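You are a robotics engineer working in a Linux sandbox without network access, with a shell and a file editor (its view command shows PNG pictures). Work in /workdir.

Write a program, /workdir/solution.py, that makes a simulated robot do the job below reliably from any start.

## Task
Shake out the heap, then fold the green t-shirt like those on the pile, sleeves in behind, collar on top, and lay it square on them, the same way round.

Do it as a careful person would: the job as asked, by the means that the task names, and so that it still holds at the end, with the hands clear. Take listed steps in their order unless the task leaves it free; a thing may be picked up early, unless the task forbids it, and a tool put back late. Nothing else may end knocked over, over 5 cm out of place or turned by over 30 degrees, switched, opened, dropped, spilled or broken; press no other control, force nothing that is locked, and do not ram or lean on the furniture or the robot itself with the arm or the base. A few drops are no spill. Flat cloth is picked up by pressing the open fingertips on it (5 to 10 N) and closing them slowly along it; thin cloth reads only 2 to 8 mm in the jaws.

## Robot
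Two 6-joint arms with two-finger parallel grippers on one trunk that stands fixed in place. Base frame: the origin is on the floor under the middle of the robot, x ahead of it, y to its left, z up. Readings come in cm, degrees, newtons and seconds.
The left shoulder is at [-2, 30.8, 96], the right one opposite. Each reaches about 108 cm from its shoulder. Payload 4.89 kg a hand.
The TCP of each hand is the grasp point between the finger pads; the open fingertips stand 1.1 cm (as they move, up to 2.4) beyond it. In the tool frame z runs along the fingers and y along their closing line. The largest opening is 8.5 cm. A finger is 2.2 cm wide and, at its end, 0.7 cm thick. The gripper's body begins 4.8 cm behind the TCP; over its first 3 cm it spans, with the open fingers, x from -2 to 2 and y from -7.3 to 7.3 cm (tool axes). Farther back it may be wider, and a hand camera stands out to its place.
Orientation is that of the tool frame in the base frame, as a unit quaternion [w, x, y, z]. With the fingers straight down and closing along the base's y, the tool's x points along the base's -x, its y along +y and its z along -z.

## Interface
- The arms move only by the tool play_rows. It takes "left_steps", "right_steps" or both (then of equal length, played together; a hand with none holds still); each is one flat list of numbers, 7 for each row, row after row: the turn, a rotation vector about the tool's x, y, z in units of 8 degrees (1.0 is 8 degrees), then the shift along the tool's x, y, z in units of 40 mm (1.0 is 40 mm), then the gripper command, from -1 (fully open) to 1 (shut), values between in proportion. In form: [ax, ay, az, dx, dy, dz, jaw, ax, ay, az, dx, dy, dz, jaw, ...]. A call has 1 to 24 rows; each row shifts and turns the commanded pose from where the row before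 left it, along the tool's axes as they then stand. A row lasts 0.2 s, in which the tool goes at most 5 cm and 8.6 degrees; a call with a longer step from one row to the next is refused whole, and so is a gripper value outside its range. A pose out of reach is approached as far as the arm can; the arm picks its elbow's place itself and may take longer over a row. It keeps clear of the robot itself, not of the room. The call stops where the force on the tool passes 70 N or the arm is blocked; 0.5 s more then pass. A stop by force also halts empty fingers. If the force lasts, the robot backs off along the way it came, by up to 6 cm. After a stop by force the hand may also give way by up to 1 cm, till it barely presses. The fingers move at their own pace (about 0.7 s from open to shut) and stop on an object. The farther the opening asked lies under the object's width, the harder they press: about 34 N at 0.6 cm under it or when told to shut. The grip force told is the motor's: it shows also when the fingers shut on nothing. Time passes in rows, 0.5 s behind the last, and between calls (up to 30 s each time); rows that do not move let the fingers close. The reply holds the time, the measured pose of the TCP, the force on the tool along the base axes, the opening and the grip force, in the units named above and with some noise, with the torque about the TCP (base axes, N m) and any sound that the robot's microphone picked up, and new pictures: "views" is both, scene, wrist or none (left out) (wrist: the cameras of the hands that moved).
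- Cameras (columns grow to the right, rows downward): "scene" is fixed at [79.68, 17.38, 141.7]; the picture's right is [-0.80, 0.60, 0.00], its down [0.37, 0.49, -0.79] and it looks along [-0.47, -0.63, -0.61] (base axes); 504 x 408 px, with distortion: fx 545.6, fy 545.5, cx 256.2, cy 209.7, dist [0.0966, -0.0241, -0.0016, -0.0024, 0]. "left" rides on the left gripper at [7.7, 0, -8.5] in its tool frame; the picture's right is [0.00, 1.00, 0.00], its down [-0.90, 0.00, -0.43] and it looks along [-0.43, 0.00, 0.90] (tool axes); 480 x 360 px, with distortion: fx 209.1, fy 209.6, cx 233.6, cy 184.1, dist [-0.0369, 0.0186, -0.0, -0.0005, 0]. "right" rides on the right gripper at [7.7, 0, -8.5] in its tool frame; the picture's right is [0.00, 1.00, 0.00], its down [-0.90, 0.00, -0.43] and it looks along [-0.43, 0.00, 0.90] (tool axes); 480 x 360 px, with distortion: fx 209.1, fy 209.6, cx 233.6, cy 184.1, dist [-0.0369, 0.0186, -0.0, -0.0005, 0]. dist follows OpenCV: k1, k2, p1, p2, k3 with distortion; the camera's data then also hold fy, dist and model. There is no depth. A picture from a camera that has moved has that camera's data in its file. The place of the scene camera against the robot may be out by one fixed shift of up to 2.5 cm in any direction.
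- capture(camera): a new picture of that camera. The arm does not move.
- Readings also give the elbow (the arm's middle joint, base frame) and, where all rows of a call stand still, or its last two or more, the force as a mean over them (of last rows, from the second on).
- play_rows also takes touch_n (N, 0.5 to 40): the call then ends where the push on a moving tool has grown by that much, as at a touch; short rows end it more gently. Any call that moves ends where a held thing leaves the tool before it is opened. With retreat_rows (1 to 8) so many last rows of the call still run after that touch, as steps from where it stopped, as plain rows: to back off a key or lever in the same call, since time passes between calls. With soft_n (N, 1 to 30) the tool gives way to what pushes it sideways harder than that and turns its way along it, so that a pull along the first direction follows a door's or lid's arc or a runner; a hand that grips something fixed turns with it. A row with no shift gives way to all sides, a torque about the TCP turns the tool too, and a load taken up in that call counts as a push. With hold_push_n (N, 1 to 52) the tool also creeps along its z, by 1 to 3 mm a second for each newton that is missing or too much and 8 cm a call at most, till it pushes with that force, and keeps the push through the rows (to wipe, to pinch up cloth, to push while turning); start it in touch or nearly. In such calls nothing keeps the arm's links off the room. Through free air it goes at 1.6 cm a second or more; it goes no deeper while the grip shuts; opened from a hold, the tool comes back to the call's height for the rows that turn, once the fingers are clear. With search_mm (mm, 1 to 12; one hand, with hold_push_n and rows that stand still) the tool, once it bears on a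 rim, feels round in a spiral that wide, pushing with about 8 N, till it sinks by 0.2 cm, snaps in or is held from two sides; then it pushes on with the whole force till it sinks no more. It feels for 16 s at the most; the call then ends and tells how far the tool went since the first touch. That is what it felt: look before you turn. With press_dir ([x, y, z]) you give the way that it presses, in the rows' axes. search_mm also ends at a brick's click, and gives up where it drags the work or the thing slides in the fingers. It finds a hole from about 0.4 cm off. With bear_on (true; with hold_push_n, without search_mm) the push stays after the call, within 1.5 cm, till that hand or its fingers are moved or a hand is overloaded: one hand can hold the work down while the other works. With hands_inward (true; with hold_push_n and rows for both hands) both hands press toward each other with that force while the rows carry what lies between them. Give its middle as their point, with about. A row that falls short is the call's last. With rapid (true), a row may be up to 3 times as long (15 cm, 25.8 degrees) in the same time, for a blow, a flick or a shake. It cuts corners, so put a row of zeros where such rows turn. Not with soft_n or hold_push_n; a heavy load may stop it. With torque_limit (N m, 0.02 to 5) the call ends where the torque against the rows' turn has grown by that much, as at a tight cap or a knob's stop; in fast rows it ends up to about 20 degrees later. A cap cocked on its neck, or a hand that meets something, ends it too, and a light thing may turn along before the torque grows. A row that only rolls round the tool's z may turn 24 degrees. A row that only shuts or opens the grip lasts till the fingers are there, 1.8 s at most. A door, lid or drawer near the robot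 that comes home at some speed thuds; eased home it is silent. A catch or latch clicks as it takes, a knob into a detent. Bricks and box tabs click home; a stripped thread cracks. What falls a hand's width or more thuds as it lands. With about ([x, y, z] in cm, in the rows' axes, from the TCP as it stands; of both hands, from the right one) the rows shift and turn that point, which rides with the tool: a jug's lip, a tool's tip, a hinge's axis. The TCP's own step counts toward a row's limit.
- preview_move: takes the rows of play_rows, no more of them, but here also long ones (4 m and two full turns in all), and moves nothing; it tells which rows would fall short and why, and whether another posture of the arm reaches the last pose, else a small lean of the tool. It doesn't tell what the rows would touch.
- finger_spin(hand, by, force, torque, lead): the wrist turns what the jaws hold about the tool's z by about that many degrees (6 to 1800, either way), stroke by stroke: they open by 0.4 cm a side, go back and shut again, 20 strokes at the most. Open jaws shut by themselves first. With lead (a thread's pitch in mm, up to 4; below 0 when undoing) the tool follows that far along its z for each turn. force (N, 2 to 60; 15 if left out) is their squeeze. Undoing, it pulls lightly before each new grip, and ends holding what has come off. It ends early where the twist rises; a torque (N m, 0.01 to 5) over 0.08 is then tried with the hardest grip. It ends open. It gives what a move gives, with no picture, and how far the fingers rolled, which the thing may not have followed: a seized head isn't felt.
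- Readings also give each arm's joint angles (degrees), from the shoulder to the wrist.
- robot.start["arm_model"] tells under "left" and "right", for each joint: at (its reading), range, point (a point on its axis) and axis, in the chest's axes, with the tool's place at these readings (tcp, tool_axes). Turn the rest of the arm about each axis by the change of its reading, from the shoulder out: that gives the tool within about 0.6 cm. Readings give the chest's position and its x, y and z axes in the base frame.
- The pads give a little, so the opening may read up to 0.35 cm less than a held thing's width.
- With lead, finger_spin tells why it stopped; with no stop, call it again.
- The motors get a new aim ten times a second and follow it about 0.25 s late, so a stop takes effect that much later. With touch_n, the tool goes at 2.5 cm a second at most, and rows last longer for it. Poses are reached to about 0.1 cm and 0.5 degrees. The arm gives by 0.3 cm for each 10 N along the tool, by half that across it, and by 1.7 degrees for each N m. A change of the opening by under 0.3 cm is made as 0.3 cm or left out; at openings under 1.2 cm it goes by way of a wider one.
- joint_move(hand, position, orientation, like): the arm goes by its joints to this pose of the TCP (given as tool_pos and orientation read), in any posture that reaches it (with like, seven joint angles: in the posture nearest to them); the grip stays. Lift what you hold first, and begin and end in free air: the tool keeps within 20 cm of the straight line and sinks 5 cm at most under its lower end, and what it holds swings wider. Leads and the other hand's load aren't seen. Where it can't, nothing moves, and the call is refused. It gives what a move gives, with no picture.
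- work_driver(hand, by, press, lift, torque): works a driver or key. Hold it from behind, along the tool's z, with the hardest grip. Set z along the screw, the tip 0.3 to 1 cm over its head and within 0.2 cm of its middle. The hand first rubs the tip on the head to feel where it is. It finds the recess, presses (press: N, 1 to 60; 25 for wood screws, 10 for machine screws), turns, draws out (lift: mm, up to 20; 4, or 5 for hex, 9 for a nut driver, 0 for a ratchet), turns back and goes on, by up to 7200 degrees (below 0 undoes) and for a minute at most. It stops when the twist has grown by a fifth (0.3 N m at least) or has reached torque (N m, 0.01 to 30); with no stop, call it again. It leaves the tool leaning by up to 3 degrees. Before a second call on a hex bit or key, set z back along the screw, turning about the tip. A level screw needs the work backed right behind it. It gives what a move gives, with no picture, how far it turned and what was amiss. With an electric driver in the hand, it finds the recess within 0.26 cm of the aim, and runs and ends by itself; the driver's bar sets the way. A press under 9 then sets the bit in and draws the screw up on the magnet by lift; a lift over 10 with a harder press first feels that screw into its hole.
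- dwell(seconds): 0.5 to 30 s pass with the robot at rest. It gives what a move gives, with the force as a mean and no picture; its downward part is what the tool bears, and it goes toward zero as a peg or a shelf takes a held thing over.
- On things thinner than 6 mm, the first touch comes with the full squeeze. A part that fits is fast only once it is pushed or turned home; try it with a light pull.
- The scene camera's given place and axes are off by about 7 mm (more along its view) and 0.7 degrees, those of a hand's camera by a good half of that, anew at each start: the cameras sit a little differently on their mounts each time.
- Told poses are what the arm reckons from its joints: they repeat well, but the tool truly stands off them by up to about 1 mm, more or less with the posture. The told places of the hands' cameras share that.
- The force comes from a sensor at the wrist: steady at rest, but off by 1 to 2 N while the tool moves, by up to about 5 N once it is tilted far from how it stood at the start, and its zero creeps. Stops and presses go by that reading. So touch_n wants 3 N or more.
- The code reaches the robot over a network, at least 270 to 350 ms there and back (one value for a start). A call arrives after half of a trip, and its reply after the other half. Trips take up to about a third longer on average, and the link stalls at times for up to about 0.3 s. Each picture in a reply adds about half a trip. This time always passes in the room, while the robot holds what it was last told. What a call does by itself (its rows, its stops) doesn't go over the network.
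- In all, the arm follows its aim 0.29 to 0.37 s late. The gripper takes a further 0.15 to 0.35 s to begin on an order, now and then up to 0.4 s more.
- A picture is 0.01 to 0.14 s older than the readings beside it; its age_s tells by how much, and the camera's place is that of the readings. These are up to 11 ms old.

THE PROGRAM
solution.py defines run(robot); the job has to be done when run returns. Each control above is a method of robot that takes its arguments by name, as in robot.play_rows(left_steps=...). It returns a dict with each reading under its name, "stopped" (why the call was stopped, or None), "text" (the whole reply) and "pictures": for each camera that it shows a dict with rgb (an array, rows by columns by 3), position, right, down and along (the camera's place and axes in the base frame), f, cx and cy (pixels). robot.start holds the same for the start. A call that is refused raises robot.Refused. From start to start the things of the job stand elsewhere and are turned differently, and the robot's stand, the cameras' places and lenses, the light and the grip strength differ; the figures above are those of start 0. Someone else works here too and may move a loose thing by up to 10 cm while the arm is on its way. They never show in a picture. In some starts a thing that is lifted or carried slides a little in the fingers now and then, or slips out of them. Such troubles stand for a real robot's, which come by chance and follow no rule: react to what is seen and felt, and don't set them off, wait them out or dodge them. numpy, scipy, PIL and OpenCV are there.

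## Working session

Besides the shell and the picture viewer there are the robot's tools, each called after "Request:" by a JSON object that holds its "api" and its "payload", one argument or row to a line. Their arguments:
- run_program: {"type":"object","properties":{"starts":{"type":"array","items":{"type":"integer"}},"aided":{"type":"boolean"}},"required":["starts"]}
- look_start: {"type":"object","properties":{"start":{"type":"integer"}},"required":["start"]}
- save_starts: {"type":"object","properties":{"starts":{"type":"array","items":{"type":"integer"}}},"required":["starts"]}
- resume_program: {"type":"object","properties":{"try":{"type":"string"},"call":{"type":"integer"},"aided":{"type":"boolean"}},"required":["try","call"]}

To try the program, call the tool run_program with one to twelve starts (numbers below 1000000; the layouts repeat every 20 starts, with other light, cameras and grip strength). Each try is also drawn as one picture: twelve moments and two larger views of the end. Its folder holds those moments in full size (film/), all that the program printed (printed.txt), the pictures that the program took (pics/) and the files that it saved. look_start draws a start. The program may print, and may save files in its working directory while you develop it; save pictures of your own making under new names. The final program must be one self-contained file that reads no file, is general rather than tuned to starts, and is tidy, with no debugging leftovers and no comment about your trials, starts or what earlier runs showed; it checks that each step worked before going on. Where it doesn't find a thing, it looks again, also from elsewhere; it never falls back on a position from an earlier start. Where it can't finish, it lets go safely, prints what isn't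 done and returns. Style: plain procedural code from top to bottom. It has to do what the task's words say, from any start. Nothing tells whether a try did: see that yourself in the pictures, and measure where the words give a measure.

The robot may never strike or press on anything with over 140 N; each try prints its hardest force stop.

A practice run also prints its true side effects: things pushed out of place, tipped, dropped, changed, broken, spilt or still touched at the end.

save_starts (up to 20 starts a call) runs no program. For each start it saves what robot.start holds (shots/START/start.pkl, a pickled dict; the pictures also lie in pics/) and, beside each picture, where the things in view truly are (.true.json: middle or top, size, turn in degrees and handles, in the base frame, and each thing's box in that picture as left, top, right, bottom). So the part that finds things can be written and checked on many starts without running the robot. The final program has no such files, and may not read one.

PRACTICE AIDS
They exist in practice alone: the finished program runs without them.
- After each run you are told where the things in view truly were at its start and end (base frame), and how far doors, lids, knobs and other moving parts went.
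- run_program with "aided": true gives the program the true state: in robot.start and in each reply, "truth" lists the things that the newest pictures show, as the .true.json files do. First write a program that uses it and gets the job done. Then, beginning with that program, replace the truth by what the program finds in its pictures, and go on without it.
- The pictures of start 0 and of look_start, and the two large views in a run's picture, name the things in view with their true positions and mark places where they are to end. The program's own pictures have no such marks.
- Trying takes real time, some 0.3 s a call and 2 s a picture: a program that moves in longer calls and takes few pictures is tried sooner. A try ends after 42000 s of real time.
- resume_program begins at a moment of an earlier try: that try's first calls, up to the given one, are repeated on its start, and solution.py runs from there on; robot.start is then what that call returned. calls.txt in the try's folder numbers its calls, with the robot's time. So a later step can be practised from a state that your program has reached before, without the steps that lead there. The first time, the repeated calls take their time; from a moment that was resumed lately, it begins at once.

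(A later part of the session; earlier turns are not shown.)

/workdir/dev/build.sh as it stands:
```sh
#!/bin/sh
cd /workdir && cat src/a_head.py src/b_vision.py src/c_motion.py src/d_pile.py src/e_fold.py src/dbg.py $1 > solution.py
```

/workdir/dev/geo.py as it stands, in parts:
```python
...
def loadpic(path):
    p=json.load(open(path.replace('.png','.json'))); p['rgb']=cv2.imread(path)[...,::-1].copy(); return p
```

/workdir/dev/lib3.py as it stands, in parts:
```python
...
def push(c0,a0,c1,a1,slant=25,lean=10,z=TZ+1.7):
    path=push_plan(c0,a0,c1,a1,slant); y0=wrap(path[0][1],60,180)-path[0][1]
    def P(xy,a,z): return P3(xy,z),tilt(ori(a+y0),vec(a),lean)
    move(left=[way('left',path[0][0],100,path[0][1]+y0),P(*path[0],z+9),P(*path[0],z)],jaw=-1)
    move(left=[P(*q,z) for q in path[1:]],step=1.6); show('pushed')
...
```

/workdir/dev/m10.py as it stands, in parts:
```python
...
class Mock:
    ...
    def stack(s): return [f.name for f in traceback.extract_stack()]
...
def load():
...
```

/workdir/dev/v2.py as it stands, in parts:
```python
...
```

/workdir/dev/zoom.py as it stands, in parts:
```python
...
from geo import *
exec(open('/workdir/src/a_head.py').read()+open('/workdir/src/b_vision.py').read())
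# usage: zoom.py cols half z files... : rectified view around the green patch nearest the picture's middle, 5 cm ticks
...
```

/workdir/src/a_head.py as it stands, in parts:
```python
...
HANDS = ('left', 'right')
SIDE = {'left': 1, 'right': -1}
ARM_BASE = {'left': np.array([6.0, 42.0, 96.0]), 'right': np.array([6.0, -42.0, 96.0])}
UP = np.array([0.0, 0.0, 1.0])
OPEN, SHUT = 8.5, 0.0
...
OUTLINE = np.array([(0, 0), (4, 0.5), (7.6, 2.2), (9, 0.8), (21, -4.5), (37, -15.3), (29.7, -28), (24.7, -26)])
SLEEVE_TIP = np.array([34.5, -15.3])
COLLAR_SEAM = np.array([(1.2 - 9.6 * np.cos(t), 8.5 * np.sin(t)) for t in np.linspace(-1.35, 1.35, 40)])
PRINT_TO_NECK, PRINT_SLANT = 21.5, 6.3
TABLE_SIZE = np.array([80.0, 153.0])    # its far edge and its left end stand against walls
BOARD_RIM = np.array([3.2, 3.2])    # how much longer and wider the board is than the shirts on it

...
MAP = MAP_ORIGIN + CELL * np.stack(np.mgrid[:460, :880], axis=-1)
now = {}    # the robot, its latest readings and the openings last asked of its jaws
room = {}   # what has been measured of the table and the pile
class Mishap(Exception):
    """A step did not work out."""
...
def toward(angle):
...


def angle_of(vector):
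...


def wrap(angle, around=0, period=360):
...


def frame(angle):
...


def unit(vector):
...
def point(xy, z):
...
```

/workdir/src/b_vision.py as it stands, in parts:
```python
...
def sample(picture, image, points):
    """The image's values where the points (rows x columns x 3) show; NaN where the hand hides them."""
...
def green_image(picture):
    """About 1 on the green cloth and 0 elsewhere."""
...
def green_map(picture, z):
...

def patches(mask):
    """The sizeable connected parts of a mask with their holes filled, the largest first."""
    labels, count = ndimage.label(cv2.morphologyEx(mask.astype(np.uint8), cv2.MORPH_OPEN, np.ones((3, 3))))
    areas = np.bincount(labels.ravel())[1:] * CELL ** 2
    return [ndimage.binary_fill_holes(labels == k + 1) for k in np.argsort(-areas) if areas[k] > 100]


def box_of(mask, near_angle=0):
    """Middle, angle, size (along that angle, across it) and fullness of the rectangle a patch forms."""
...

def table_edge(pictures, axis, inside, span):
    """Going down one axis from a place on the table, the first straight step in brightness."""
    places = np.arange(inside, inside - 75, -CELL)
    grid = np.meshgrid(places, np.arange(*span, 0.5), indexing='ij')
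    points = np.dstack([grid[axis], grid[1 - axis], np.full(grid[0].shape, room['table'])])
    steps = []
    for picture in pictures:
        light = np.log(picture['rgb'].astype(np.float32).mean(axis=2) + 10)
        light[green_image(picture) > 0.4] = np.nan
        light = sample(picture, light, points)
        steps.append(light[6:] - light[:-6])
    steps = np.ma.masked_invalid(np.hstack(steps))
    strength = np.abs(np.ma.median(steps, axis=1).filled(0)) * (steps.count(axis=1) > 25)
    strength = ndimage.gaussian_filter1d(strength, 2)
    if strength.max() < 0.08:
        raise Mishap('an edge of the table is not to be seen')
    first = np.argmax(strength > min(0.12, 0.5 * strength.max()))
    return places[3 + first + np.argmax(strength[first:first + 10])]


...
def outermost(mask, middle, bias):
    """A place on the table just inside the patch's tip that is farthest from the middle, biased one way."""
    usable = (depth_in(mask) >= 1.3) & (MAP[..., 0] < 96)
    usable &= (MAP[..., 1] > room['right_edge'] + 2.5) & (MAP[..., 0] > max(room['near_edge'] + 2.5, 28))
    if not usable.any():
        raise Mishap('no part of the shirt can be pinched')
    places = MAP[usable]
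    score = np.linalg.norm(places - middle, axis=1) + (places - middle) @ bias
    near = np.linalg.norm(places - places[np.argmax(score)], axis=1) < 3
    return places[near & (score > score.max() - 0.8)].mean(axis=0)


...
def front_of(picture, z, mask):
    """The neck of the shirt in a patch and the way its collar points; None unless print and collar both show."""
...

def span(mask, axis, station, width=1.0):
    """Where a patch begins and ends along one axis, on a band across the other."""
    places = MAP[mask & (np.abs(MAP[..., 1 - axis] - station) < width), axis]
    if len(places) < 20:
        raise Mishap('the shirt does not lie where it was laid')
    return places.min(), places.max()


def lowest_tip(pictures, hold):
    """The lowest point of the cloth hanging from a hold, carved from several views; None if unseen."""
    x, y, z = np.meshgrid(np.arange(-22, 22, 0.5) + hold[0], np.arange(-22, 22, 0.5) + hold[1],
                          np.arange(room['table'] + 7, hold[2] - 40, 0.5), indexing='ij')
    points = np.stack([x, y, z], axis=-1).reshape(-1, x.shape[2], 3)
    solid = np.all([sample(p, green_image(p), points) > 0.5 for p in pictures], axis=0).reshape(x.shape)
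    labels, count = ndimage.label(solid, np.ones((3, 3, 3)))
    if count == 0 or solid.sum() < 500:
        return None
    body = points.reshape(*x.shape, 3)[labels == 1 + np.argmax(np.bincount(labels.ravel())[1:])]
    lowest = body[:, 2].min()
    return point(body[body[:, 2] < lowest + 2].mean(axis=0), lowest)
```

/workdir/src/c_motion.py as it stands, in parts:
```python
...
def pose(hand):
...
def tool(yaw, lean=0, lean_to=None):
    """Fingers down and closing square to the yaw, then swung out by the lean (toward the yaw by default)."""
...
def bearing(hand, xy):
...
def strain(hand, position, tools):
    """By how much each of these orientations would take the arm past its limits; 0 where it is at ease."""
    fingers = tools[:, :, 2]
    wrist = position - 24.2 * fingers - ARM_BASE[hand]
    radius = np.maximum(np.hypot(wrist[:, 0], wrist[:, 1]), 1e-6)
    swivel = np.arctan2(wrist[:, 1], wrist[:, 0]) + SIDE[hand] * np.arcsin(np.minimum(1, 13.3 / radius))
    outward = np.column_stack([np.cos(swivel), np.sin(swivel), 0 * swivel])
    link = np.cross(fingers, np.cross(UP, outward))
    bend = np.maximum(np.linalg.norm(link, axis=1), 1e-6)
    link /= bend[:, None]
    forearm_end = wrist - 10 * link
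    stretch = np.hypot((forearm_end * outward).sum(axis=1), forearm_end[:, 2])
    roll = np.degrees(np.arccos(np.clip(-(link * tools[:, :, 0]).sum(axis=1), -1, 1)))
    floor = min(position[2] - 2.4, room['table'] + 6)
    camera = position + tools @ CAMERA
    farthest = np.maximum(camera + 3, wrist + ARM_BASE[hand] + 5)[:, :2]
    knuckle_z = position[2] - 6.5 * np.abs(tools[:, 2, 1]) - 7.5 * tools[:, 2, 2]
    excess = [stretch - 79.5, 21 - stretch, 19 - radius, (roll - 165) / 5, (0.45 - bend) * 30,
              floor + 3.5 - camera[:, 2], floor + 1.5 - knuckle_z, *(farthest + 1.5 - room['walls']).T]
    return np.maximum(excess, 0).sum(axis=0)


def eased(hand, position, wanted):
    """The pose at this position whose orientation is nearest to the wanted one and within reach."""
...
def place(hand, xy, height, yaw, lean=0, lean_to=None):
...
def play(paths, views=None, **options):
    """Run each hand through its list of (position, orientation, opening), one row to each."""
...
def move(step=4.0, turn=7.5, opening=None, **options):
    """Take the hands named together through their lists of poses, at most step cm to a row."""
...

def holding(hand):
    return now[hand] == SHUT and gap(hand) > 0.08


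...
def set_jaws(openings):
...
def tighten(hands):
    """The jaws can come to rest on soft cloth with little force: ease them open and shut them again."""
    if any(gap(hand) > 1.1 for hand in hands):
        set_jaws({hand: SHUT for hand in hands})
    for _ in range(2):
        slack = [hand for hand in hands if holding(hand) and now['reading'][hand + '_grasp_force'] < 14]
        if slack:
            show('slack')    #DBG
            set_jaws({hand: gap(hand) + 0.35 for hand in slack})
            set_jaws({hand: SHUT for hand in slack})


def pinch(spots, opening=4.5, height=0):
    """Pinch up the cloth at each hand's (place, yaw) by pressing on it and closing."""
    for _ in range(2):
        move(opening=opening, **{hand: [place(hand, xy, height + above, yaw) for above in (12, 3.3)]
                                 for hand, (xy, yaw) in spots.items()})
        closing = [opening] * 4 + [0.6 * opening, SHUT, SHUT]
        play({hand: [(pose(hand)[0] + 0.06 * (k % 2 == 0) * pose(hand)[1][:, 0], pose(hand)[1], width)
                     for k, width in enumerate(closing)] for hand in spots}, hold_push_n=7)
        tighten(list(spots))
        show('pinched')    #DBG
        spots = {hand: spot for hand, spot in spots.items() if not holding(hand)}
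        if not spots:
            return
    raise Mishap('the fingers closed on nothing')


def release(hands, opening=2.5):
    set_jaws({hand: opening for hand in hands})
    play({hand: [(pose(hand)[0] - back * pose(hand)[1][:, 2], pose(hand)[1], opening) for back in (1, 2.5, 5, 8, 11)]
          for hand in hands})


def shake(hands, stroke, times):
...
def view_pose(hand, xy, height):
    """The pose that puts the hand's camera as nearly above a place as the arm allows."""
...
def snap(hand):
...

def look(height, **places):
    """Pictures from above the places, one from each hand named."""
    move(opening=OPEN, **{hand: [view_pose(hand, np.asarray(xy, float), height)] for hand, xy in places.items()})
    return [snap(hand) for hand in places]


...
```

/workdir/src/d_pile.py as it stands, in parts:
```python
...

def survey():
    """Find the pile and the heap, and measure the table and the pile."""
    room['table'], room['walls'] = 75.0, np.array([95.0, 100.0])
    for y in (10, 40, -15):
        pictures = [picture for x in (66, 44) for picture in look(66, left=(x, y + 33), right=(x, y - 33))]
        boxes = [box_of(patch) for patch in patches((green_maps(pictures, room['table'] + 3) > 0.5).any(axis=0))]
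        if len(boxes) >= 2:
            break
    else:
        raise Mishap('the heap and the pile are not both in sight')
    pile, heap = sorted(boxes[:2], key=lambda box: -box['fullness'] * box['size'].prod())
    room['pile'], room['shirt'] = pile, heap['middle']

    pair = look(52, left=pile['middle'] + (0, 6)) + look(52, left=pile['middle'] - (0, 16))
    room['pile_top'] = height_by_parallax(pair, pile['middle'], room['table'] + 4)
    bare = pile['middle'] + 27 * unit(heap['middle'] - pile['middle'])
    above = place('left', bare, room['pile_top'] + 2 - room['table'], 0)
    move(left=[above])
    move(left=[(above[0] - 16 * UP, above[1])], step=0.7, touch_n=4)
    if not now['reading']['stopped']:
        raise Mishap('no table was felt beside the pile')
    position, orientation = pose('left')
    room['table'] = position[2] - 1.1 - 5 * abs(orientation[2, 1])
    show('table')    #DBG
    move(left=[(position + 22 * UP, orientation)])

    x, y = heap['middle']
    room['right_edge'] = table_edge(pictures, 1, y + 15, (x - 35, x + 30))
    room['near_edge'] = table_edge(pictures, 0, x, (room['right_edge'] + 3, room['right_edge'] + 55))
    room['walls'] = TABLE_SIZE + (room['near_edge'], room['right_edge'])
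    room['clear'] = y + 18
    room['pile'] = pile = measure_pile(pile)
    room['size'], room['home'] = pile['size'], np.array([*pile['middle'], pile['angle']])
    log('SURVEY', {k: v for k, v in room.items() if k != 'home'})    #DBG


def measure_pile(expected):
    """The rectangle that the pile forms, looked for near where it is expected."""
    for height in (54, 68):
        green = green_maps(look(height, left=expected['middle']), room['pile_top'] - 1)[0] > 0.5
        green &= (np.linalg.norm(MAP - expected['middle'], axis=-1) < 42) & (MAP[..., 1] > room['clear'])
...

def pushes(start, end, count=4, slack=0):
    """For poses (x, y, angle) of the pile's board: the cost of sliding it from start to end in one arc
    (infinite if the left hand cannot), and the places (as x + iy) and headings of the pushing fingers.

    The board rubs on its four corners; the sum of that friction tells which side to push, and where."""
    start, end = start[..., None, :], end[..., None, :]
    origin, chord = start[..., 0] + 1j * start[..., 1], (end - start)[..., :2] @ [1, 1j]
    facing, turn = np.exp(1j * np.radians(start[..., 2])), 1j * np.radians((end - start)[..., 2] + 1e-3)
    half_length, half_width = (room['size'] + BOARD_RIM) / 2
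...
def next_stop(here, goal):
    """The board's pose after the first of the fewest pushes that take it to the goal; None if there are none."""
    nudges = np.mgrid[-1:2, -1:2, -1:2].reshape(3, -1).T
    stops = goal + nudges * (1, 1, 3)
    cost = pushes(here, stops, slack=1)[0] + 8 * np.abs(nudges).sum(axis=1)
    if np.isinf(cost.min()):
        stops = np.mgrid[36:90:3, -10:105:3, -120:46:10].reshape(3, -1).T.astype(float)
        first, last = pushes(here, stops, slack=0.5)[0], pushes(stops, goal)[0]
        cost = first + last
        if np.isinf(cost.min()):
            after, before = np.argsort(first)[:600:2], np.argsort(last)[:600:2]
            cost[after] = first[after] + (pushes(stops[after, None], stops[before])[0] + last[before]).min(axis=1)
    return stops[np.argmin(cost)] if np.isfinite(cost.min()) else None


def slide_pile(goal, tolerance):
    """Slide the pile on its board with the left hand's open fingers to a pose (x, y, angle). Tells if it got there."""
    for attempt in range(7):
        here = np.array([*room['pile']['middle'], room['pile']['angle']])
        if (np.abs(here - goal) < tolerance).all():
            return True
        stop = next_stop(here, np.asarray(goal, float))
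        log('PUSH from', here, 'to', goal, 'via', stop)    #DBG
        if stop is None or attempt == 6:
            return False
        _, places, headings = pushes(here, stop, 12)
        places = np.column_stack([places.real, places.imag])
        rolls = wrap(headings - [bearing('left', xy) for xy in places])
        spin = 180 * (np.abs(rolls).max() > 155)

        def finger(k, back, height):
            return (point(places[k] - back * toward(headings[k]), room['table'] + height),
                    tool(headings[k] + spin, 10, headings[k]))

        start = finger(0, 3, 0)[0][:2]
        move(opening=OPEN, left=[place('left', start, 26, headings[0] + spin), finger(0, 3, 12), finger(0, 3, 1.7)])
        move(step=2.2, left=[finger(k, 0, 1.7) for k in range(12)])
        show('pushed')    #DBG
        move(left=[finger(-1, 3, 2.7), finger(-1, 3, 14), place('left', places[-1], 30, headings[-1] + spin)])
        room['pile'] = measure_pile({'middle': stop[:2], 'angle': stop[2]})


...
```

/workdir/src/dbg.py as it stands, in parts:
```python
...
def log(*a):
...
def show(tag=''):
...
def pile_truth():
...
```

View /workdir/runs/015_start6/film.png

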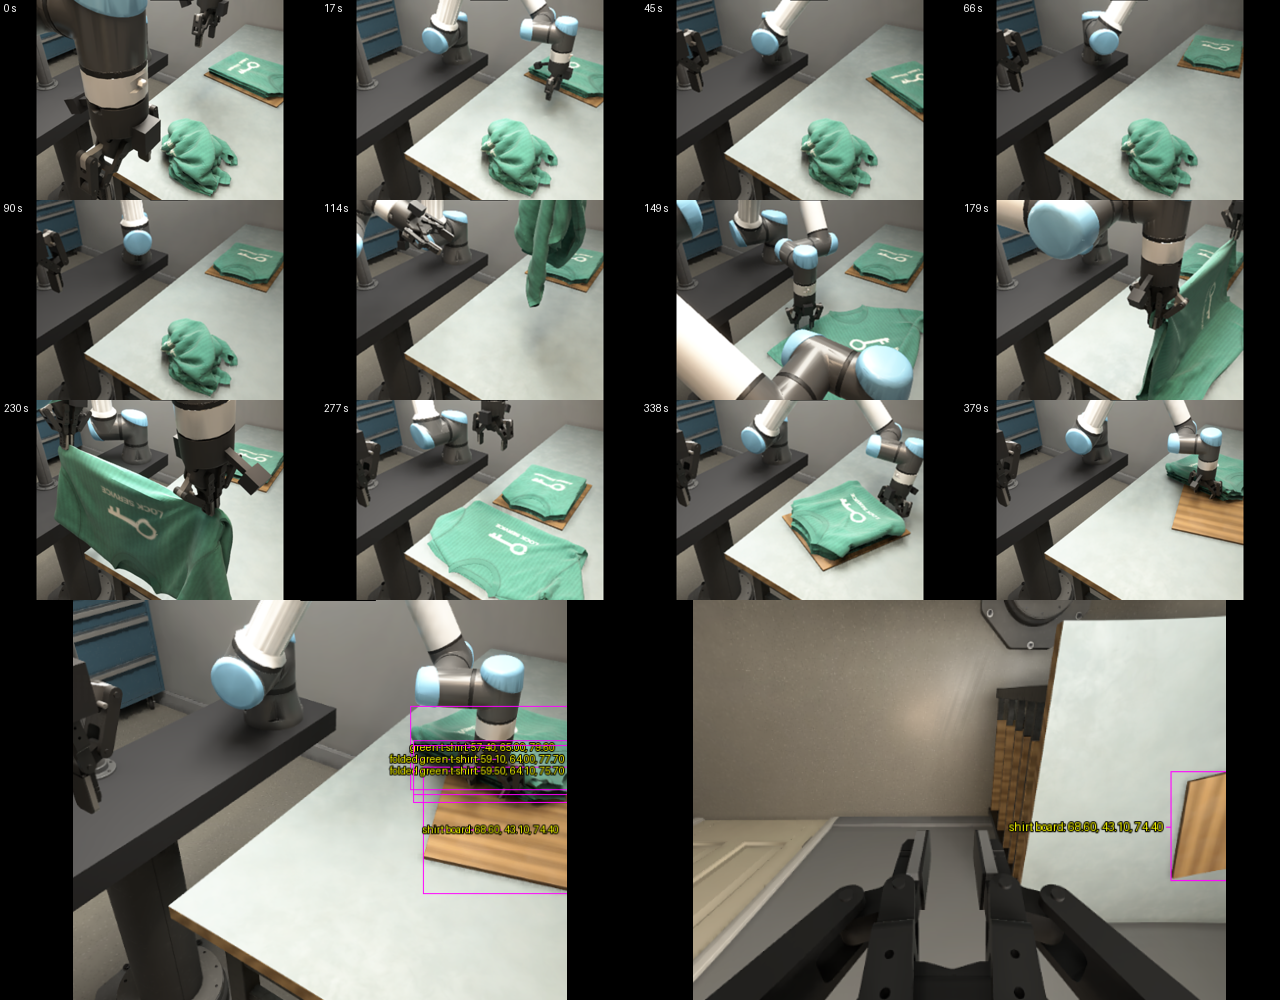

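```bash
cd /workdir && cat runs/015_start12/log.txt | cut -c1-260; cat dev/lib3.py | head -60
```

```text
table t 19.7 | l [60.11, 10.74, 75.09] F[0.0, -0.3, 1.1] gap 8.53 g 0.0 | r [50.11, -23.08, 131.3] F[0.1, -0.1, 0.1] gap 8.53 g 0.0
  pile {'middle': array([57.75, 38.68]), 'angle': 17.79, 'size': array([34.72, 27.8 ]), 'fullness': 0.98} ([59.1, 38.8, 77.8], 17.0)
SURVEY {'table': 73.97, 'walls': array([108.4 , 117.99]), 'pile': {'middle': array([57.75, 38.68]), 'angle': np.float64(17.789649205088157), 'size': array([34.72, 27.8 ]), 'fullness': np.float64(0.9844164368345533)}, 'shirt': array([ 62.4 , -19.26]), 'pile_top
VAR 12 {'way': 'ii', 'flat': 57.5, 'cross': 41, 'shoulder': 17, 'z': (30, 1.5)}
PUSH from [57.75 38.68 17.79] to (np.float64(52.0), 59, -90) via [ 57.  23. -10.]
pushed t 36.2 | l [72.45, 36.83, 75.69] F[-0.1, 5.9, 2.1] gap 8.53 g 0.9 | r [47.91, -45.0, 115.98] F[-0.1, 0.0, -0.1] gap 8.53 g 0.1
  pile {'middle': array([56.93, 22.23]), 'angle': -8.93, 'size': array([34.65, 27.76]), 'fullness': 0.98} ([58.4, 22.1, 77.8], -9.0)
PUSH from [56.93 22.23 -8.93] to (np.float64(52.0), 59, -90) via [ 66.  41. -50.]
pushed t 53.8 | l [45.29, 40.51, 75.7] F[-5.0, -5.0, 1.6] gap 8.53 g 0.0 | r [47.91, -45.02, 115.97] F[0.0, -0.4, 0.0] gap 8.53 g 0.0
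  pile {'middle': array([65.53, 42.39]), 'angle': -43.53, 'size': array([34.71, 27.85]), 'fullness': 0.98} ([66.8, 41.7, 77.8], -44.0)
PUSH from [ 65.53  42.39 -43.53] to (np.float64(52.0), 59, -90) via [ 51.  60. -87.]
pushed t 72.8 | l [42.58, 39.91, 75.74] F[1.2, -5.0, 0.0] gap 8.53 g 0.0 | r [47.92, -45.01, 115.97] F[-0.2, -0.2, 0.0] gap 8.53 g 0.1
  pile {'middle': array([50.15, 62.08]), 'angle': -85.56, 'size': array([34.82, 27.81]), 'fullness': 0.98} ([51.0, 61.2, 77.8], -86.0)
PUSH from [ 50.15  62.08 -85.56] to (np.float64(52.0), 59, -90) via [ 51.  59. -90.]
pushed t 88.2 | l [58.02, 78.86, 75.74] F[-1.9, 5.8, 1.4] gap 8.53 g 0.0 | r [47.92, -45.0, 115.96] F[-0.2, -0.3, 0.2] gap 8.53 g 0.0
  pile {'middle': array([50.59, 59.91]), 'angle': -88.33, 'size': array([34.78, 27.66]), 'fullness': 0.99} ([51.4, 59.1, 77.8], -89.0)
   T corner own [[76.1, -20.2, 74.3], [61.3, -22.0, 74.2], [73.0, -9.4, 74.1], [71.2, -26.6, 74.1]] neck [50.0, -16.6, 74.8] open 0.13 top 86.2 corners [[50.8, -14.6, 74.5], [54.6, -26.8, 79.4], [74.7, -27.1, 75.6], [69.8, -7.0, 74.2]]
CORNER [69.89 -9.36] [-3.11  0.04]
slack t 120.8 | l [69.93, -9.5, 76.68] F[0.0, -0.9, 5.2] gap 0.68 g 6.7 | r [48.0, -45.07, 115.96] F[0.3, -0.3, -0.3] gap 8.53 g 0.0
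slack t 129.0 | l [69.94, -9.5, 76.75] F[-0.9, -0.1, 1.0] gap 0.61 g 9.8 | r [48.0, -45.07, 115.96] F[0.3, -0.4, -0.1] gap 8.53 g 0.0
pinched t 133.1 | l [69.93, -9.51, 76.71] F[-1.0, -0.2, 1.9] gap 0.5 g 24.8 | r [48.0, -45.07, 115.96] F[0.3, -0.2, -0.1] gap 8.53 g 0.0
high t 140.3 | l [61.63, 4.93, 170.62] F[-0.8, -0.4, 0.4] gap 0.47 g 25.2 | r [36.75, -6.78, 110.98] F[-0.9, -0.6, 1.6] gap 8.53 g 0.0
   T hang own [[62.5, -3.7, 97.7], [61.1, 7.5, 119.9], [63.8, 3.8, 173.3], [64.8, 12.4, 104.2]] neck [62.4, -2.0, 136.4] open 0.07 top 174.3 corners [[51.6, 10.3, 114.2], [59.8, -4.1, 143.6], [68.6, 2.8, 120.9], [63.4, 14.7, 102.7]]
TIP [63.84 -1.03 98.47] [1.34 2.67 0.77]
slack t 161.1 | l [61.66, 4.88, 170.6] F[-0.8, -0.8, 0.1] gap 0.47 g 25.1 | r [64.13, -0.73, 99.98] F[-1.3, -0.7, 0.3] gap 0.4 g 6.9
air grasp t 164.6 | l [61.66, 4.88, 170.6] F[-0.9, -0.3, -0.2] gap 0.47 g 24.5 | r [64.13, -0.73, 99.99] F[-1.2, -0.5, 0.5] gap 0.32 g 18.3
spread t 168.6 | l [52.04, 25.41, 131.87] F[-0.5, -1.3, 0.9] gap 0.47 g 24.6 | r [52.02, -43.46, 131.92] F[0.1, 0.8, 0.6] gap 0.32 g 18.2
   T diag own [[81.6, -46.9, 83.0], [56.5, -14.0, 74.2], [85.7, 25.3, 75.2], [40.6, -21.6, 74.1]] neck [53.2, 13.1, 74.2] open 0.59 top 86.5 corners [[40.6, -24.1, 74.2], [81.6, -46.9, 83.0], [87.3, 25.2, 74.2], [56.0, 20.1, 74.2]]
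DIAG [52.78 13.3 ] 138.48 1 1.0 48.35 [-0.42  0.2 ]
slack t 196.0 | l [43.96, -7.65, 76.63] F[0.7, -0.1, 6.8] gap 0.36 g 6.5 | r [81.56, -43.55, 83.88] F[-0.4, -0.1, -0.6] gap 0.32 g 17.6
pinched t 199.8 | l [43.97, -7.67, 76.64] F[0.5, -0.4, 2.2] gap 0.32 g 20.3 | r [81.56, -43.55, 83.88] F[-0.6, 0.0, -0.5] gap 0.32 g 17.7
side hold slack t 206.4 | l [70.13, 25.77, 137.4] F[-1.0, -0.4, -0.4] gap 0.32 g 20.6 | r [70.28, -30.02, 137.97] F[0.1, -0.4, -0.7] gap 0.32 g 17.6
side hold t 209.3 | l [70.07, 27.47, 137.99] F[-0.7, -1.7, 0.0] gap 0.32 g 20.6 | r [69.92, -30.05, 138.03] F[0.1, 0.3, -0.6] gap 0.32 g 17.8
out 60
   T flat own [[36.0, -33.0, 74.2], [70.6, -28.0, 74.2], [93.8, 18.3, 74.8], [46.7, 20.0, 74.1]] neck [58.6, 32.5, 74.2] open 0.88 top 77.4 corners [[35.2, -32.4, 75.0], [72.9, -33.2, 75.3], [94.7, 17.7, 74.8], [36.3, 28.5, 75.2]]
FLAT 37 1.9 fit [56.88 32.64] 90.64 -1 0.96 edges 34.5 80.5 46.0 far_y 0.09 ends [(-31.2, 31.8), (-32.8, 32.8), (-30.2, 29.2)]
pinched t 241.6 | l [78.02, -0.02, 76.65] F[-2.5, 1.5, 7.9] gap 0.36 g 25.1 | r [36.97, 1.91, 76.81] F[1.0, -0.2, 7.3] gap 0.43 g 24.9
cross hang slack t 247.3 | l [77.91, 7.36, 114.62] F[-0.8, 0.3, -0.3] gap 0.32 g 24.8 | r [41.36, -11.37, 114.75] F[-0.3, -0.4, -2.1] gap 0.4 g 24.9
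cross hang t 249.8 | l [77.72, 7.39, 115.02] F[-1.0, 1.1, -0.3] gap 0.32 g 25.1 | r [41.28, -11.45, 114.97] F[-0.3, -0.5, -2.5] gap 0.4 g 24.8
   T cross hang own [[74.1, -14.9, 80.3], [30.7, -17.4, 81.5], [25.5, -18.4, 91.2], [76.0, -22.9, 91.9]] neck [52.1, -20.8, 81.6] open 0.1 top 114.1 corners [[26.0, -16.3, 91.6], [25.4, -24.5, 90.8], [76.5, -26.3, 91.8], [74.1, -14.9, 80.3]]
   T half own [[77.3, -15.0, 74.2], [31.6, -12.7, 74.2], [27.0, -0.9, 64.8], [80.0, -5.7, 74.4]] neck [54.0, -15.2, 74.7] open 0.48 top 78.6 corners [[31.6, 16.9, 75.3], [30.5, -13.3, 74.6], [77.3, -15.0, 74.2], [77.0, 15.3, 75.4]]
HALF neck [ 52.64 -15.43] 0.85 [-1.36 -0.23] width 50.45 angle -90.24 by print -92.49 21.99 47.15
   length -34.12 clear 19.25
PUSH from [ 50.59  59.91 -88.33] to [ 52.    40.11 -90.  ] via [ 52.    40.11 -90.  ]
pushed t 291.8 | l [51.38, 59.99, 75.73] F[-1.4, 6.1, 0.1] gap 8.53 g 0.4 | r [48.09, -44.91, 116.27] F[-0.1, -0.6, 0.0] gap 2.45 g 0.1
  pile {'middle': array([52.28, 41.1 ]), 'angle': -88.59, 'size': array([34.76, 27.74]), 'fullness': 0.98} ([53.1, 40.2, 77.8], -89.0)
pinched t 310.3 | l [38.53, 16.57, 76.87] F[0.0, -0.9, 8.3] gap 0.65 g 17.5 | r [38.38, -11.13, 76.85] F[0.1, 0.1, 5.8] gap 0.68 g 19.7
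over t 320.7 | l [45.04, 57.45, 135.42] F[-0.6, -0.6, 0.3] gap 0.65 g 16.6 | r [45.78, 28.93, 135.27] F[-0.3, -0.7, -1.9] gap 0.65 g 19.4
   T over own [[48.3, 26.4, 95.6], [46.0, 31.1, 128.5], [42.2, 39.0, 117.3], [47.9, 37.1, 85.6]] neck [49.7, 26.2, 121.3] open 0.07 top 136.3 corners [[41.4, 56.3, 131.2], [45.3, 27.5, 132.7], [50.6, 23.7, 113.9], [50.1, 55.5, 100.1]]
laid t 330.5 | l [38.89, 57.28, 83.47] F[0.5, 0.2, 0.7] gap 0.65 g 16.9 | r [39.82, 28.91, 83.56] F[0.2, -0.4, -0.8] gap 0.65 g 19.0
   T stacked own [[61.3, 25.8, 79.0], [44.5, 29.7, 79.3], [53.4, 39.4, 79.7], [51.0, 36.7, 78.9]] neck [52.7, 25.2, 79.3] open 0.31 top 83.0 corners [[37.6, 58.1, 81.6], [37.6, 26.8, 78.7], [68.9, 25.7, 78.0], [67.4, 57.2, 79.8]]
STACK {'middle': array([51.95, 41.67]), 'angle': -88.31, 'size': array([34.19, 31.97]), 'fullness': 0.98} rel [-0.59 -0.32] print [-5.57  0.94] 46.19
PUSH from [ 52.28  41.1  -88.59] to [57.75 38.68 17.79] via [ 54.  68. -30.]
pushed t 363.5 | l [76.03, 66.3, 76.0] F[3.4, -6.4, 3.7] gap 8.53 g 0.6 | r [48.07, -44.98, 116.04] F[0.0, -0.1, -0.1] gap 2.56 g 0.1
  pile {'middle': array([51.58, 67.66]), 'angle': -26.26, 'size': array([35.94, 33.87]), 'fullness': 0.98} ([53.8, 67.3, 77.8], -27.0)
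PUSH from [ 51.58  67.66 -26.26] to [57.75 38.68 17.79] via [57.75 38.68 17.79]
pushed t 381.9 | l [40.29, 50.36, 75.9] F[-2.5, 8.0, 4.1] gap 8.6 g 1.2 | r [48.05, -44.96, 116.06] F[0.2, -0.2, 0.1] gap 2.56 g 0.0
  pile {'middle': array([57.25, 38.86]), 'angle': 17.01, 'size': array([35.95, 33.81]), 'fullness': 0.98} ([59.2, 39.5, 77.8], 16.0)
home True

NAMES=['base','shoulder','upper','elbow','fore','w1','w2','hand','fingers','knuckles','camera']
RAD=np.array([6,6,5,5.5,3.8,4,4,4.2,1.5,2,2.5])
def links(h,p,R):
    s=-1 if h=='left' else 1; a=R[:,2]; B=BASE[h]; W=p-24.2*a-B; r=max(np.hypot(W[0],W[1]),13.4)
    th=np.arctan2(W[1],W[0])-s*np.arcsin(13.3/r); e=np.array([np.cos(th),np.sin(th),0]); n=np.array([-e[1],e[0],0]); up=np.array([0,0,1.])
    u=np.cross(a,n); u/=np.linalg.norm(u); Q=W-10*u-s*13.3*n; d=np.linalg.norm(Q)
    el=np.arctan2(Q[2],Q@e)+np.arccos(np.clip((42.5**2+d*d-39.2**2)/(85*d),-1,1)); E=42.5*(e*np.cos(el)+up*np.sin(el)); n=n*s; T=p-B
    seg=[(-10*up,2*up),(3.8*n,15.8*n),(13.8*n,E+13.8*n),(E+2.7*n,E+14.7*n),(E+.7*n,Q+.7*n),(Q-1.3*n,Q+12.7*n),(W-11*u,W+u),(W-2*a,W+17*a),(T-5*a,T+a),
         (T-7*a-4.5*R[:,1],T-7*a+4.5*R[:,1]),(T-8.5*a+7.7*R[:,0],T-12*a+3*R[:,0])]
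    return B+np.array(seg),d
def gaps(A,B,n=9):
    t=np.linspace(0,1,n)[None,:,None]
    P=A[:,:1]+(A[:,1:]-A[:,:1])*t
    d=B[:,1]-B[:,0]; k=np.clip(((P[:,:,None]-B[:,0])*d).sum(-1)/(d*d).sum(-1),0,1)
    return np.linalg.norm(P[:,:,None]-B[:,0]-k[...,None]*d,axis=-1).min(1)-RAD[:,None]-RAD[None]

def clearance(a,b): return gaps(links('left',*a)[0],links('right',*b)[0]).min()
def vec(deg): return np.array([np.cos(np.radians(deg)),np.sin(np.radians(deg))])
def lean_of(R): return np.degrees(np.arccos(-R[2,2]))
def lay_check(pc,pa,sep=24.6,PZ=78.8):
    e=vec(pa); n=vec(pa+90); out=[]
    for t,z in ((21,40),(0,21),(-17,4)):
        P={h:way(h,pc+e*t+n*s*sep/2,PZ+z,pa+90) for h,s in (('left',1),('right',-1))}
        out.append((sum(strain(h,p,R[None])[0] for h,(p,R) in P.items()),clearance(P['left'],P['right']),lean_of(P['left'][1]),lean_of(P['right'][1])))
    return np.array(out)
def rot(deg): a=np.radians(deg); return np.array([[np.cos(a),-np.sin(a)],[np.sin(a),np.cos(a)]])
def push_plan(c0,a0,c1,a1,slant=25):
    turn=a1-a0; d=rot(-(a0+turn/2))@(c1-c0)
    side=min((90,-90,180),key=lambda s:abs(wrap(ang(d)-s))-(20 if s!=180 else 0)); m=vec(side); half=15.5 if side!=180 else 19
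    off=np.clip(wrap(ang(d)-side),-slant,slant); u=vec(side+off); L=max(d@u if abs(off)<slant else d@m/(u@m),1)
    turn=np.clip(turn,-2*L,2*L); t=vec(side+90)
    shift=np.clip(-half*np.tan(np.radians(off))-240*np.radians(turn)/L/(u@m),-(34.5-half-6),34.5-half-6)
    tip=-m*(half+.7)+t*shift; path=[]; c=np.array(c0,float); N=int(L//3)+1
    path.append((c+rot(a0)@(tip-m*3),a0+side)); path.append((c+rot(a0)@tip,a0+side))
    for i in range(N):
        c=c+rot(a0+turn*(i+.5)/N)@u*L/N; a=a0+turn*(i+1)/N; path.append((c+rot(a)@tip,a+side))
    return path
def push(c0,a0,c1,a1,slant=25,lean=10,z=TZ+1.7):
    path=push_plan(c0,a0,c1,a1,slant); y0=wrap(path[0][1],60,180)-path[0][1]
    def P(xy,a,z): return P3(xy,z),tilt(ori(a+y0),vec(a),lean)
    move(left=[way('left',path[0][0],100,path[0][1]+y0),P(*path[0],z+9),P(*path[0],z)],jaw=-1)
    move(left=[P(*q,z) for q in path[1:]],step=1.6); show('pushed')
    xy,a=path[-1]; move(left=[P(xy-vec(a)*3,a,z+1),P(xy-vec(a)*4,a,z+12),way('left',xy-vec(a)*3,102,a+y0)])
def see_pile(c):
    move(left=way('left',c,112,0,(-1,0),15),jaw=-1,views='wrist'); return pile_truth()
```

```bash
cd /workdir && cat > dev/v8.py <<'EOF'
exec(open('/workdir/dev/v2.py').read())
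room['table']=74
import pickle
def hull(pictures,hold):
    x, y, z = np.meshgrid(np.arange(-22, 22, 0.5) + hold[0], np.arange(-22, 22, 0.5) + hold[1],
                          np.arange(room['table'] + 7, hold[2] - 40, 0.5), indexing='ij')
    points = np.stack([x, y, z], axis=-1).reshape(-1, x.shape[2], 3)
    solid = np.all([sample(p, green_image(p), points) > 0.5 for p in pictures], axis=0).reshape(x.shape)
    labels, count = ndimage.label(solid, np.ones((3, 3, 3)))
    return points.reshape(*x.shape, 3)[labels == 1 + np.argmax(np.bincount(labels.ravel())[1:])]
D=[]
if os.path.exists('/tmp/hulls.pkl'): D=pickle.load(open('/tmp/hulls.pkl','rb'))
else:
  for d in sorted(glob.glob('runs/013_*')+glob.glob('runs/015_*')):
    L=open(d+'/log.txt').read()
    m=re.search(r'T hang own (\[\[.*?\]\])',L)
    if not m: continue
    own=np.array(eval(m[1])); hold=np.array(eval(re.search(r'high t .*? l (\[.*?\])',L)[1]))
    fs=[f for f in sorted(glob.glob(d+'/pics/*right.json')) if abs(json.load(open(f))['along'][2])<.85][:3]
    P=[loadpic(f[:-5]+'.png') for f in fs]
    D.append((d,own,hold,hull(P,hold),np.array([p['position'] for p in P])))
  pickle.dump(D,open('/tmp/hulls.pkl','wb'))
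print(D[0][4],D[0][2])
for k,band in ((0,2),(.15,1),(.3,1),(.3,.6),(.5,1),(.5,.6),(.8,1)):
    E=[]
    for d,own,hold,body,eyes in D:
        view=unit((hold-eyes.mean(0))[:2]); s=body[:,2]+k*(body[:,:2]@view)
        part=body[s<s.min()+band]; tip=point(part.mean(0),part[:,2].min())
        yaw=angle_of(hold[:2]-ARM_BASE['right'][:2])
        E.append(np.r_[(tip-own[0])[:2]@frame(yaw),(tip-own[0])[2]])
    E=np.array(E); print(k,band,np.median(E,0),E.std(0),E.min(0),E.max(0))
EOF
python3 dev/v8.py
```

```text
[[ 25.88  -9.71 108.55]
 [ 49.32 -34.78 108.47]
 [ 33.35 -24.14 109.88]] [ 62.25   4.99 170.64]
0 2 [2.49 0.6  0.2 ] [1.6  0.82 0.46] [-0.01 -0.51 -0.3 ] [8.98 3.46 1.6 ]
0.15 1 [1.31 0.12 0.2 ] [0.54 0.46 0.46] [-0.03 -0.4  -0.3 ] [2.13 1.62 1.6 ]
0.3 1 [0.63 0.01 0.2 ] [0.49 0.47 0.46] [-0.44 -0.45 -0.3 ] [1.24 1.54 1.6 ]
0.3 0.6 [0.45 0.   0.2 ] [0.33 0.41 0.46] [-0.25 -0.45 -0.3 ] [0.93 1.37 1.6 ]
0.5 1 [-0.03  0.24  0.25] [0.66 0.53 0.46] [-1.75 -0.51 -0.3 ] [0.58 1.51 1.6 ]
0.5 0.6 [-0.09  0.07  0.25] [0.59 0.47 0.47] [-2.15 -0.44 -0.3 ] [0.44 1.41 1.6 ]
0.8 1 [-0.76  0.34  0.45] [1.68 0.94 0.54] [-7.32 -0.57 -0.2 ] [-0.04  3.37  1.9 ]
```

```bash
cd /workdir && python3 - <<'EOF'
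import re
p='src/b_vision.py'; s=open(p).read()
old=s[s.index("    body = points.reshape(*x.shape, 3)"):]
s=s.replace(old,'''    body = points.reshape(*x.shape, 3)[labels == 1 + np.argmax(np.bincount(labels.ravel())[1:])]
    away = unit((hold - np.mean([picture['position'] for picture in pictures], axis=0))[:2])
    rank = body[:, 2] + 0.3 * body[:, :2] @ away    # the carved shape trails off behind the cloth
    tip = body[rank < rank.min() + 0.6]
    return point(tip.mean(axis=0), tip[:, 2].min())
''')
old=s[s.index("def span("):s.index("def lowest_tip")]
s=s.replace(old,'''def span(mask, origin, angle, axis, station):
    """In the frame at an origin and angle: where a patch begins and ends along one axis, at a station on the other."""
    local = (MAP[mask] - origin) @ frame(angle)
    band = local[np.abs(local[:, 1 - axis] - station) < 1, axis]
    if len(band) < 20:
        raise Mishap('the shirt does not lie where it was laid')
    return band.min(), band.max()


''')
s=s.replace('''def patches(mask):''','''def near(xy, radius):
    return np.linalg.norm(MAP - xy, axis=-1) < radius


def patches(mask):''')
s=s.replace('''    near = np.linalg.norm(places - places[np.argmax(score)], axis=1) < 3
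    return places[near & (score > score.max() - 0.8)].mean(axis=0)''','''    return places[near(places[np.argmax(score)], 3)[usable] & (score > score.max() - 0.8)].mean(axis=0)''')
s=s.replace("def table_edge(pictures, axis, inside, span):","def table_edge(pictures, axis, inside, stretch):").replace("np.arange(*span, 0.5)","np.arange(*stretch, 0.5)")
open(p,'w').write(s)

p='src/a_head.py'; s=open(p).read()
s=s.replace("BOARD_RIM = np.array([3.2, 3.2])","BOARD_RIM = np.array([3.6, 3.5])")
s=s.replace("SLEEVE_TIP = np.array([34.5, -15.3])\n","SLEEVE_TIP = np.array([37, -15.3])\nSHIRT_LENGTH = 65.5\n")
open(p,'w').write(s)

p='src/c_motion.py'; s=open(p).read()
s=s.replace('''    farthest = np.maximum(camera + 3, wrist + ARM_BASE[hand] + 5)[:, :2]
''','''    knuckle = position - 8 * fingers + 7 * np.abs(tools[:, :, 1])
    farthest = np.max([camera + 3, knuckle, wrist + ARM_BASE[hand] + 5], axis=0)[:, :2]
''')
s=s.replace("now['reading'][hand + '_grasp_force'] < 14]","squeeze(hand) < 8]")
s=s.replace('''def holding(hand):''','''def squeeze(hand):
    return now['reading'][hand + '_grasp_force']


def holding(hand):''')
old=s[s.index("def pinch("):s.index("def release(")]
s=s.replace(old,'''def pinch(spots, opening=4.5, height=0):
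    """Pinch up the cloth at each hand's spot (place, yaw, lean, way of the lean) by pressing on it and closing."""
    for _ in range(2):
        ways = {}
        for hand, (xy, *stance) in spots.items():
            orientation = place(hand, xy, height + 2, *stance)[1]
            ways[hand] = [eased(hand, point(xy, room['table'] + height) - back * orientation[:, 2], orientation)
                          for back in (12, 3.3)]
        move(opening=opening, **ways)
        closing = [opening] * 4 + [0.6 * opening, SHUT, SHUT]
        play({hand: [(pose(hand)[0] + 0.06 * (k % 2 == 0) * pose(hand)[1][:, 0], pose(hand)[1], width)
                     for k, width in enumerate(closing)] for hand in spots}, hold_push_n=7)
        tighten(list(spots))
        show('pinched')    #DBG
        spots = {hand: spot for hand, spot in spots.items() if not holding(hand)}
        if not spots:
            return
        set_jaws({hand: opening for hand in spots})
    raise Mishap('the fingers closed on nothing')


''')
old=s[s.index("def look("):]
s=s.replace(old,'''def look(hand, xy, height):
    """A picture from above a place."""
    move(opening=OPEN, **{hand: [view_pose(hand, np.asarray(xy, float), height)]})
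    return snap(hand)


def parked(hand):
    return place(hand, (48, 62 if hand == 'left' else min(-35, room['right_edge'] - 10)), 42, 0)


def park(hand):
    """Take a hand out of the way, untwisting its wrist first."""
    position = pose(hand)[0]
    if np.linalg.norm(position - parked(hand)[0]) > 2:
        halfway = (2 * position + parked(hand)[0]) / 3
        height = max(halfway[2] - room['table'], 30)
        move(opening=OPEN, **{hand: [place(hand, halfway, height, bearing(hand, halfway)), parked(hand)]})


def feel(xy, z):
    """The height of what the left hand meets on its way down from z."""
    position, orientation = eased('left', point(xy, z), tool(0))
    move(left=[(position, orientation)])
    move(left=[(position - 22 * UP, orientation)], step=0.7, touch_n=4)
    if not now['reading']['stopped']:
        raise Mishap('nothing was felt under the hand')
    position = pose('left')[0]
    show('felt')    #DBG
    move(left=[(position + 12 * UP, orientation)])
    return position[2] - 1.1 - 5 * abs(orientation[2, 1])
''')
open(p,'w').write(s)

p='src/d_pile.py'; s=open(p).read()
old=s[s.index("def survey("):s.index("def pushes(")]
s=s.replace(old,'''def survey():
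    """Find the pile and the heap, and measure the table and the pile."""
    room['table'], room['walls'] = 75.0, np.array([95.0, 100.0])
    for y in (10, 40, -15):
        pictures = []
        for x in (66, 44):
            move(**{hand: [view_pose(hand, np.array([x, y + 33 * SIDE[hand]]), 66)] for hand in HANDS})
            pictures += [snap(hand) for hand in HANDS]
        green = np.any([green_map(picture, room['table'] + 3) > 0.5 for picture in pictures], axis=0)
        boxes = [box_of(patch) for patch in patches(green)]
        if len(boxes) >= 2:
            break
    else:
        raise Mishap('the heap and the pile are not both in sight')
    pile, heap = sorted(boxes[:2], key=lambda box: -box['fullness'] * box['size'].prod())
    room['pile'], room['shirt'] = pile, heap['middle']
    room['pile_top'] = feel(pile['middle'], 95)
    room['table'] = feel(pile['middle'] + 29 * unit(heap['middle'] - pile['middle']), room['pile_top'] + 8)

    x, y = heap['middle']
    room['right_edge'] = table_edge(pictures, 1, y + 15, (x - 35, x + 30))
    room['near_edge'] = table_edge(pictures, 0, x, (room['right_edge'] + 3, room['right_edge'] + 55))
    room['walls'] = TABLE_SIZE + (room['near_edge'], room['right_edge'])
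    room['clear'] = y + 18
    room['pile'] = pile = measure_pile(pile)
    room['size'], room['home'] = pile['size'], np.array([*pile['middle'], pile['angle']])
    log('SURVEY', {k: v for k, v in room.items() if k != 'home'})    #DBG


def measure_pile(expected):
    """The rectangle that the pile forms, its angle that of the collars, looked for near where it is expected."""
    for height in (54, 68, 44):
        picture = look('left', expected['middle'], height)
        green = (green_map(picture, room['pile_top'] - 1) > 0.5) & near(expected['middle'], 42)
        for patch in patches(green & (MAP[..., 1] > room['clear'])):
            front = front_of(picture, room['pile_top'], patch)
            box = box_of(patch, wrap(front[1], -50) if front else expected['angle'])
            log('  pile', box, front, now.get('share'), pile_truth())    #DBG
            if np.linalg.norm(box['middle'] - expected['middle']) < 18:
                if (front and box['fullness'] > 0.88) or height == 44:
                    return box
    raise Mishap('the pile is not where it was')


''')
s=s.replace("        stops = np.mgrid[36:90:3, -10:105:3, -120:46:10].reshape(3, -1).T.astype(float)\n",
"""        low, high = min(here[2], goal[2], -90) - 30, max(here[2], goal[2], 20) + 26
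        stops = np.mgrid[36:90:3, -10:105:3, low:high:10].reshape(3, -1).T
""")
old=s[s.index("def slide_pile("):]
s=s.replace(old,'''def push(here, stop):
    """Push the board from one pose to another with the left hand's open fingers against its rim."""
    _, places, headings = pushes(here, stop, 12)
    places = np.column_stack([places.real, places.imag])
    spin = 180 * (np.abs(wrap(headings - [bearing('left', xy) for xy in places])).max() > 155)

    def finger(k, back, height):
        return (point(places[k] - back * toward(headings[k]), room['table'] + height),
                tool(headings[k] + spin, 10, headings[k]))

    start = finger(0, 3.5, 0)[0]
    move(opening=OPEN, left=[place('left', start, 26, headings[0] + spin), finger(0, 3.5, 14), finger(0, 3.5, 8.5)])
    move(step=0.7, touch_n=8, left=[finger(0, 3.5, 1.35)])
    show('down')    #DBG
    if pose('left')[0][2] > room['table'] + 1.8:
        move(left=[finger(0, 3.5, 14), place('left', start, 30, headings[0] + spin)])
        return
    move(step=2.2, left=[finger(k, 0, 1.35) for k in range(12)])
    show('pushed')    #DBG
    move(left=[finger(-1, 3, 2.7), finger(-1, 3, 14), place('left', places[-1], 30, headings[-1] + spin)])


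def slide_pile(goal, tolerance):
    """Slide the pile on its board to a pose (x, y, angle). Tells if it got there."""
    for attempt in range(9):
        here = np.array([*room['pile']['middle'], room['pile']['angle']])
        if (np.abs(here - goal) < tolerance).all():
            return True
        stop = next_stop(here, np.asarray(goal, float))
        log('PUSH from', here, 'to', np.asarray(goal, float), 'via', stop)    #DBG
        if stop is None or attempt == 8:
            return False
        push(here, stop)
        halfway = here + (stop - here) * 0.8
        room['pile'] = measure_pile({'middle': halfway[:2], 'angle': halfway[2]})


def check_pile():
    """Look at the pile again; where someone has shifted it, it belongs that much farther on."""
    pile = measure_pile(room['pile'])
    shift = pile['middle'] - room['pile']['middle']
    if np.linalg.norm(shift) > 2.5:
        room['home'][:2] += shift
        log('PILE SHIFTED', shift)    #DBG
    room['pile'] = pile
''')
open(p,'w').write(s)
EOF
sed -n 1,60p src/d_pile.py | head -5
```

```text
# ---------------------------------------------------------------- the table and the pile

def survey():
    """Find the pile and the heap, and measure the table and the pile."""
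```

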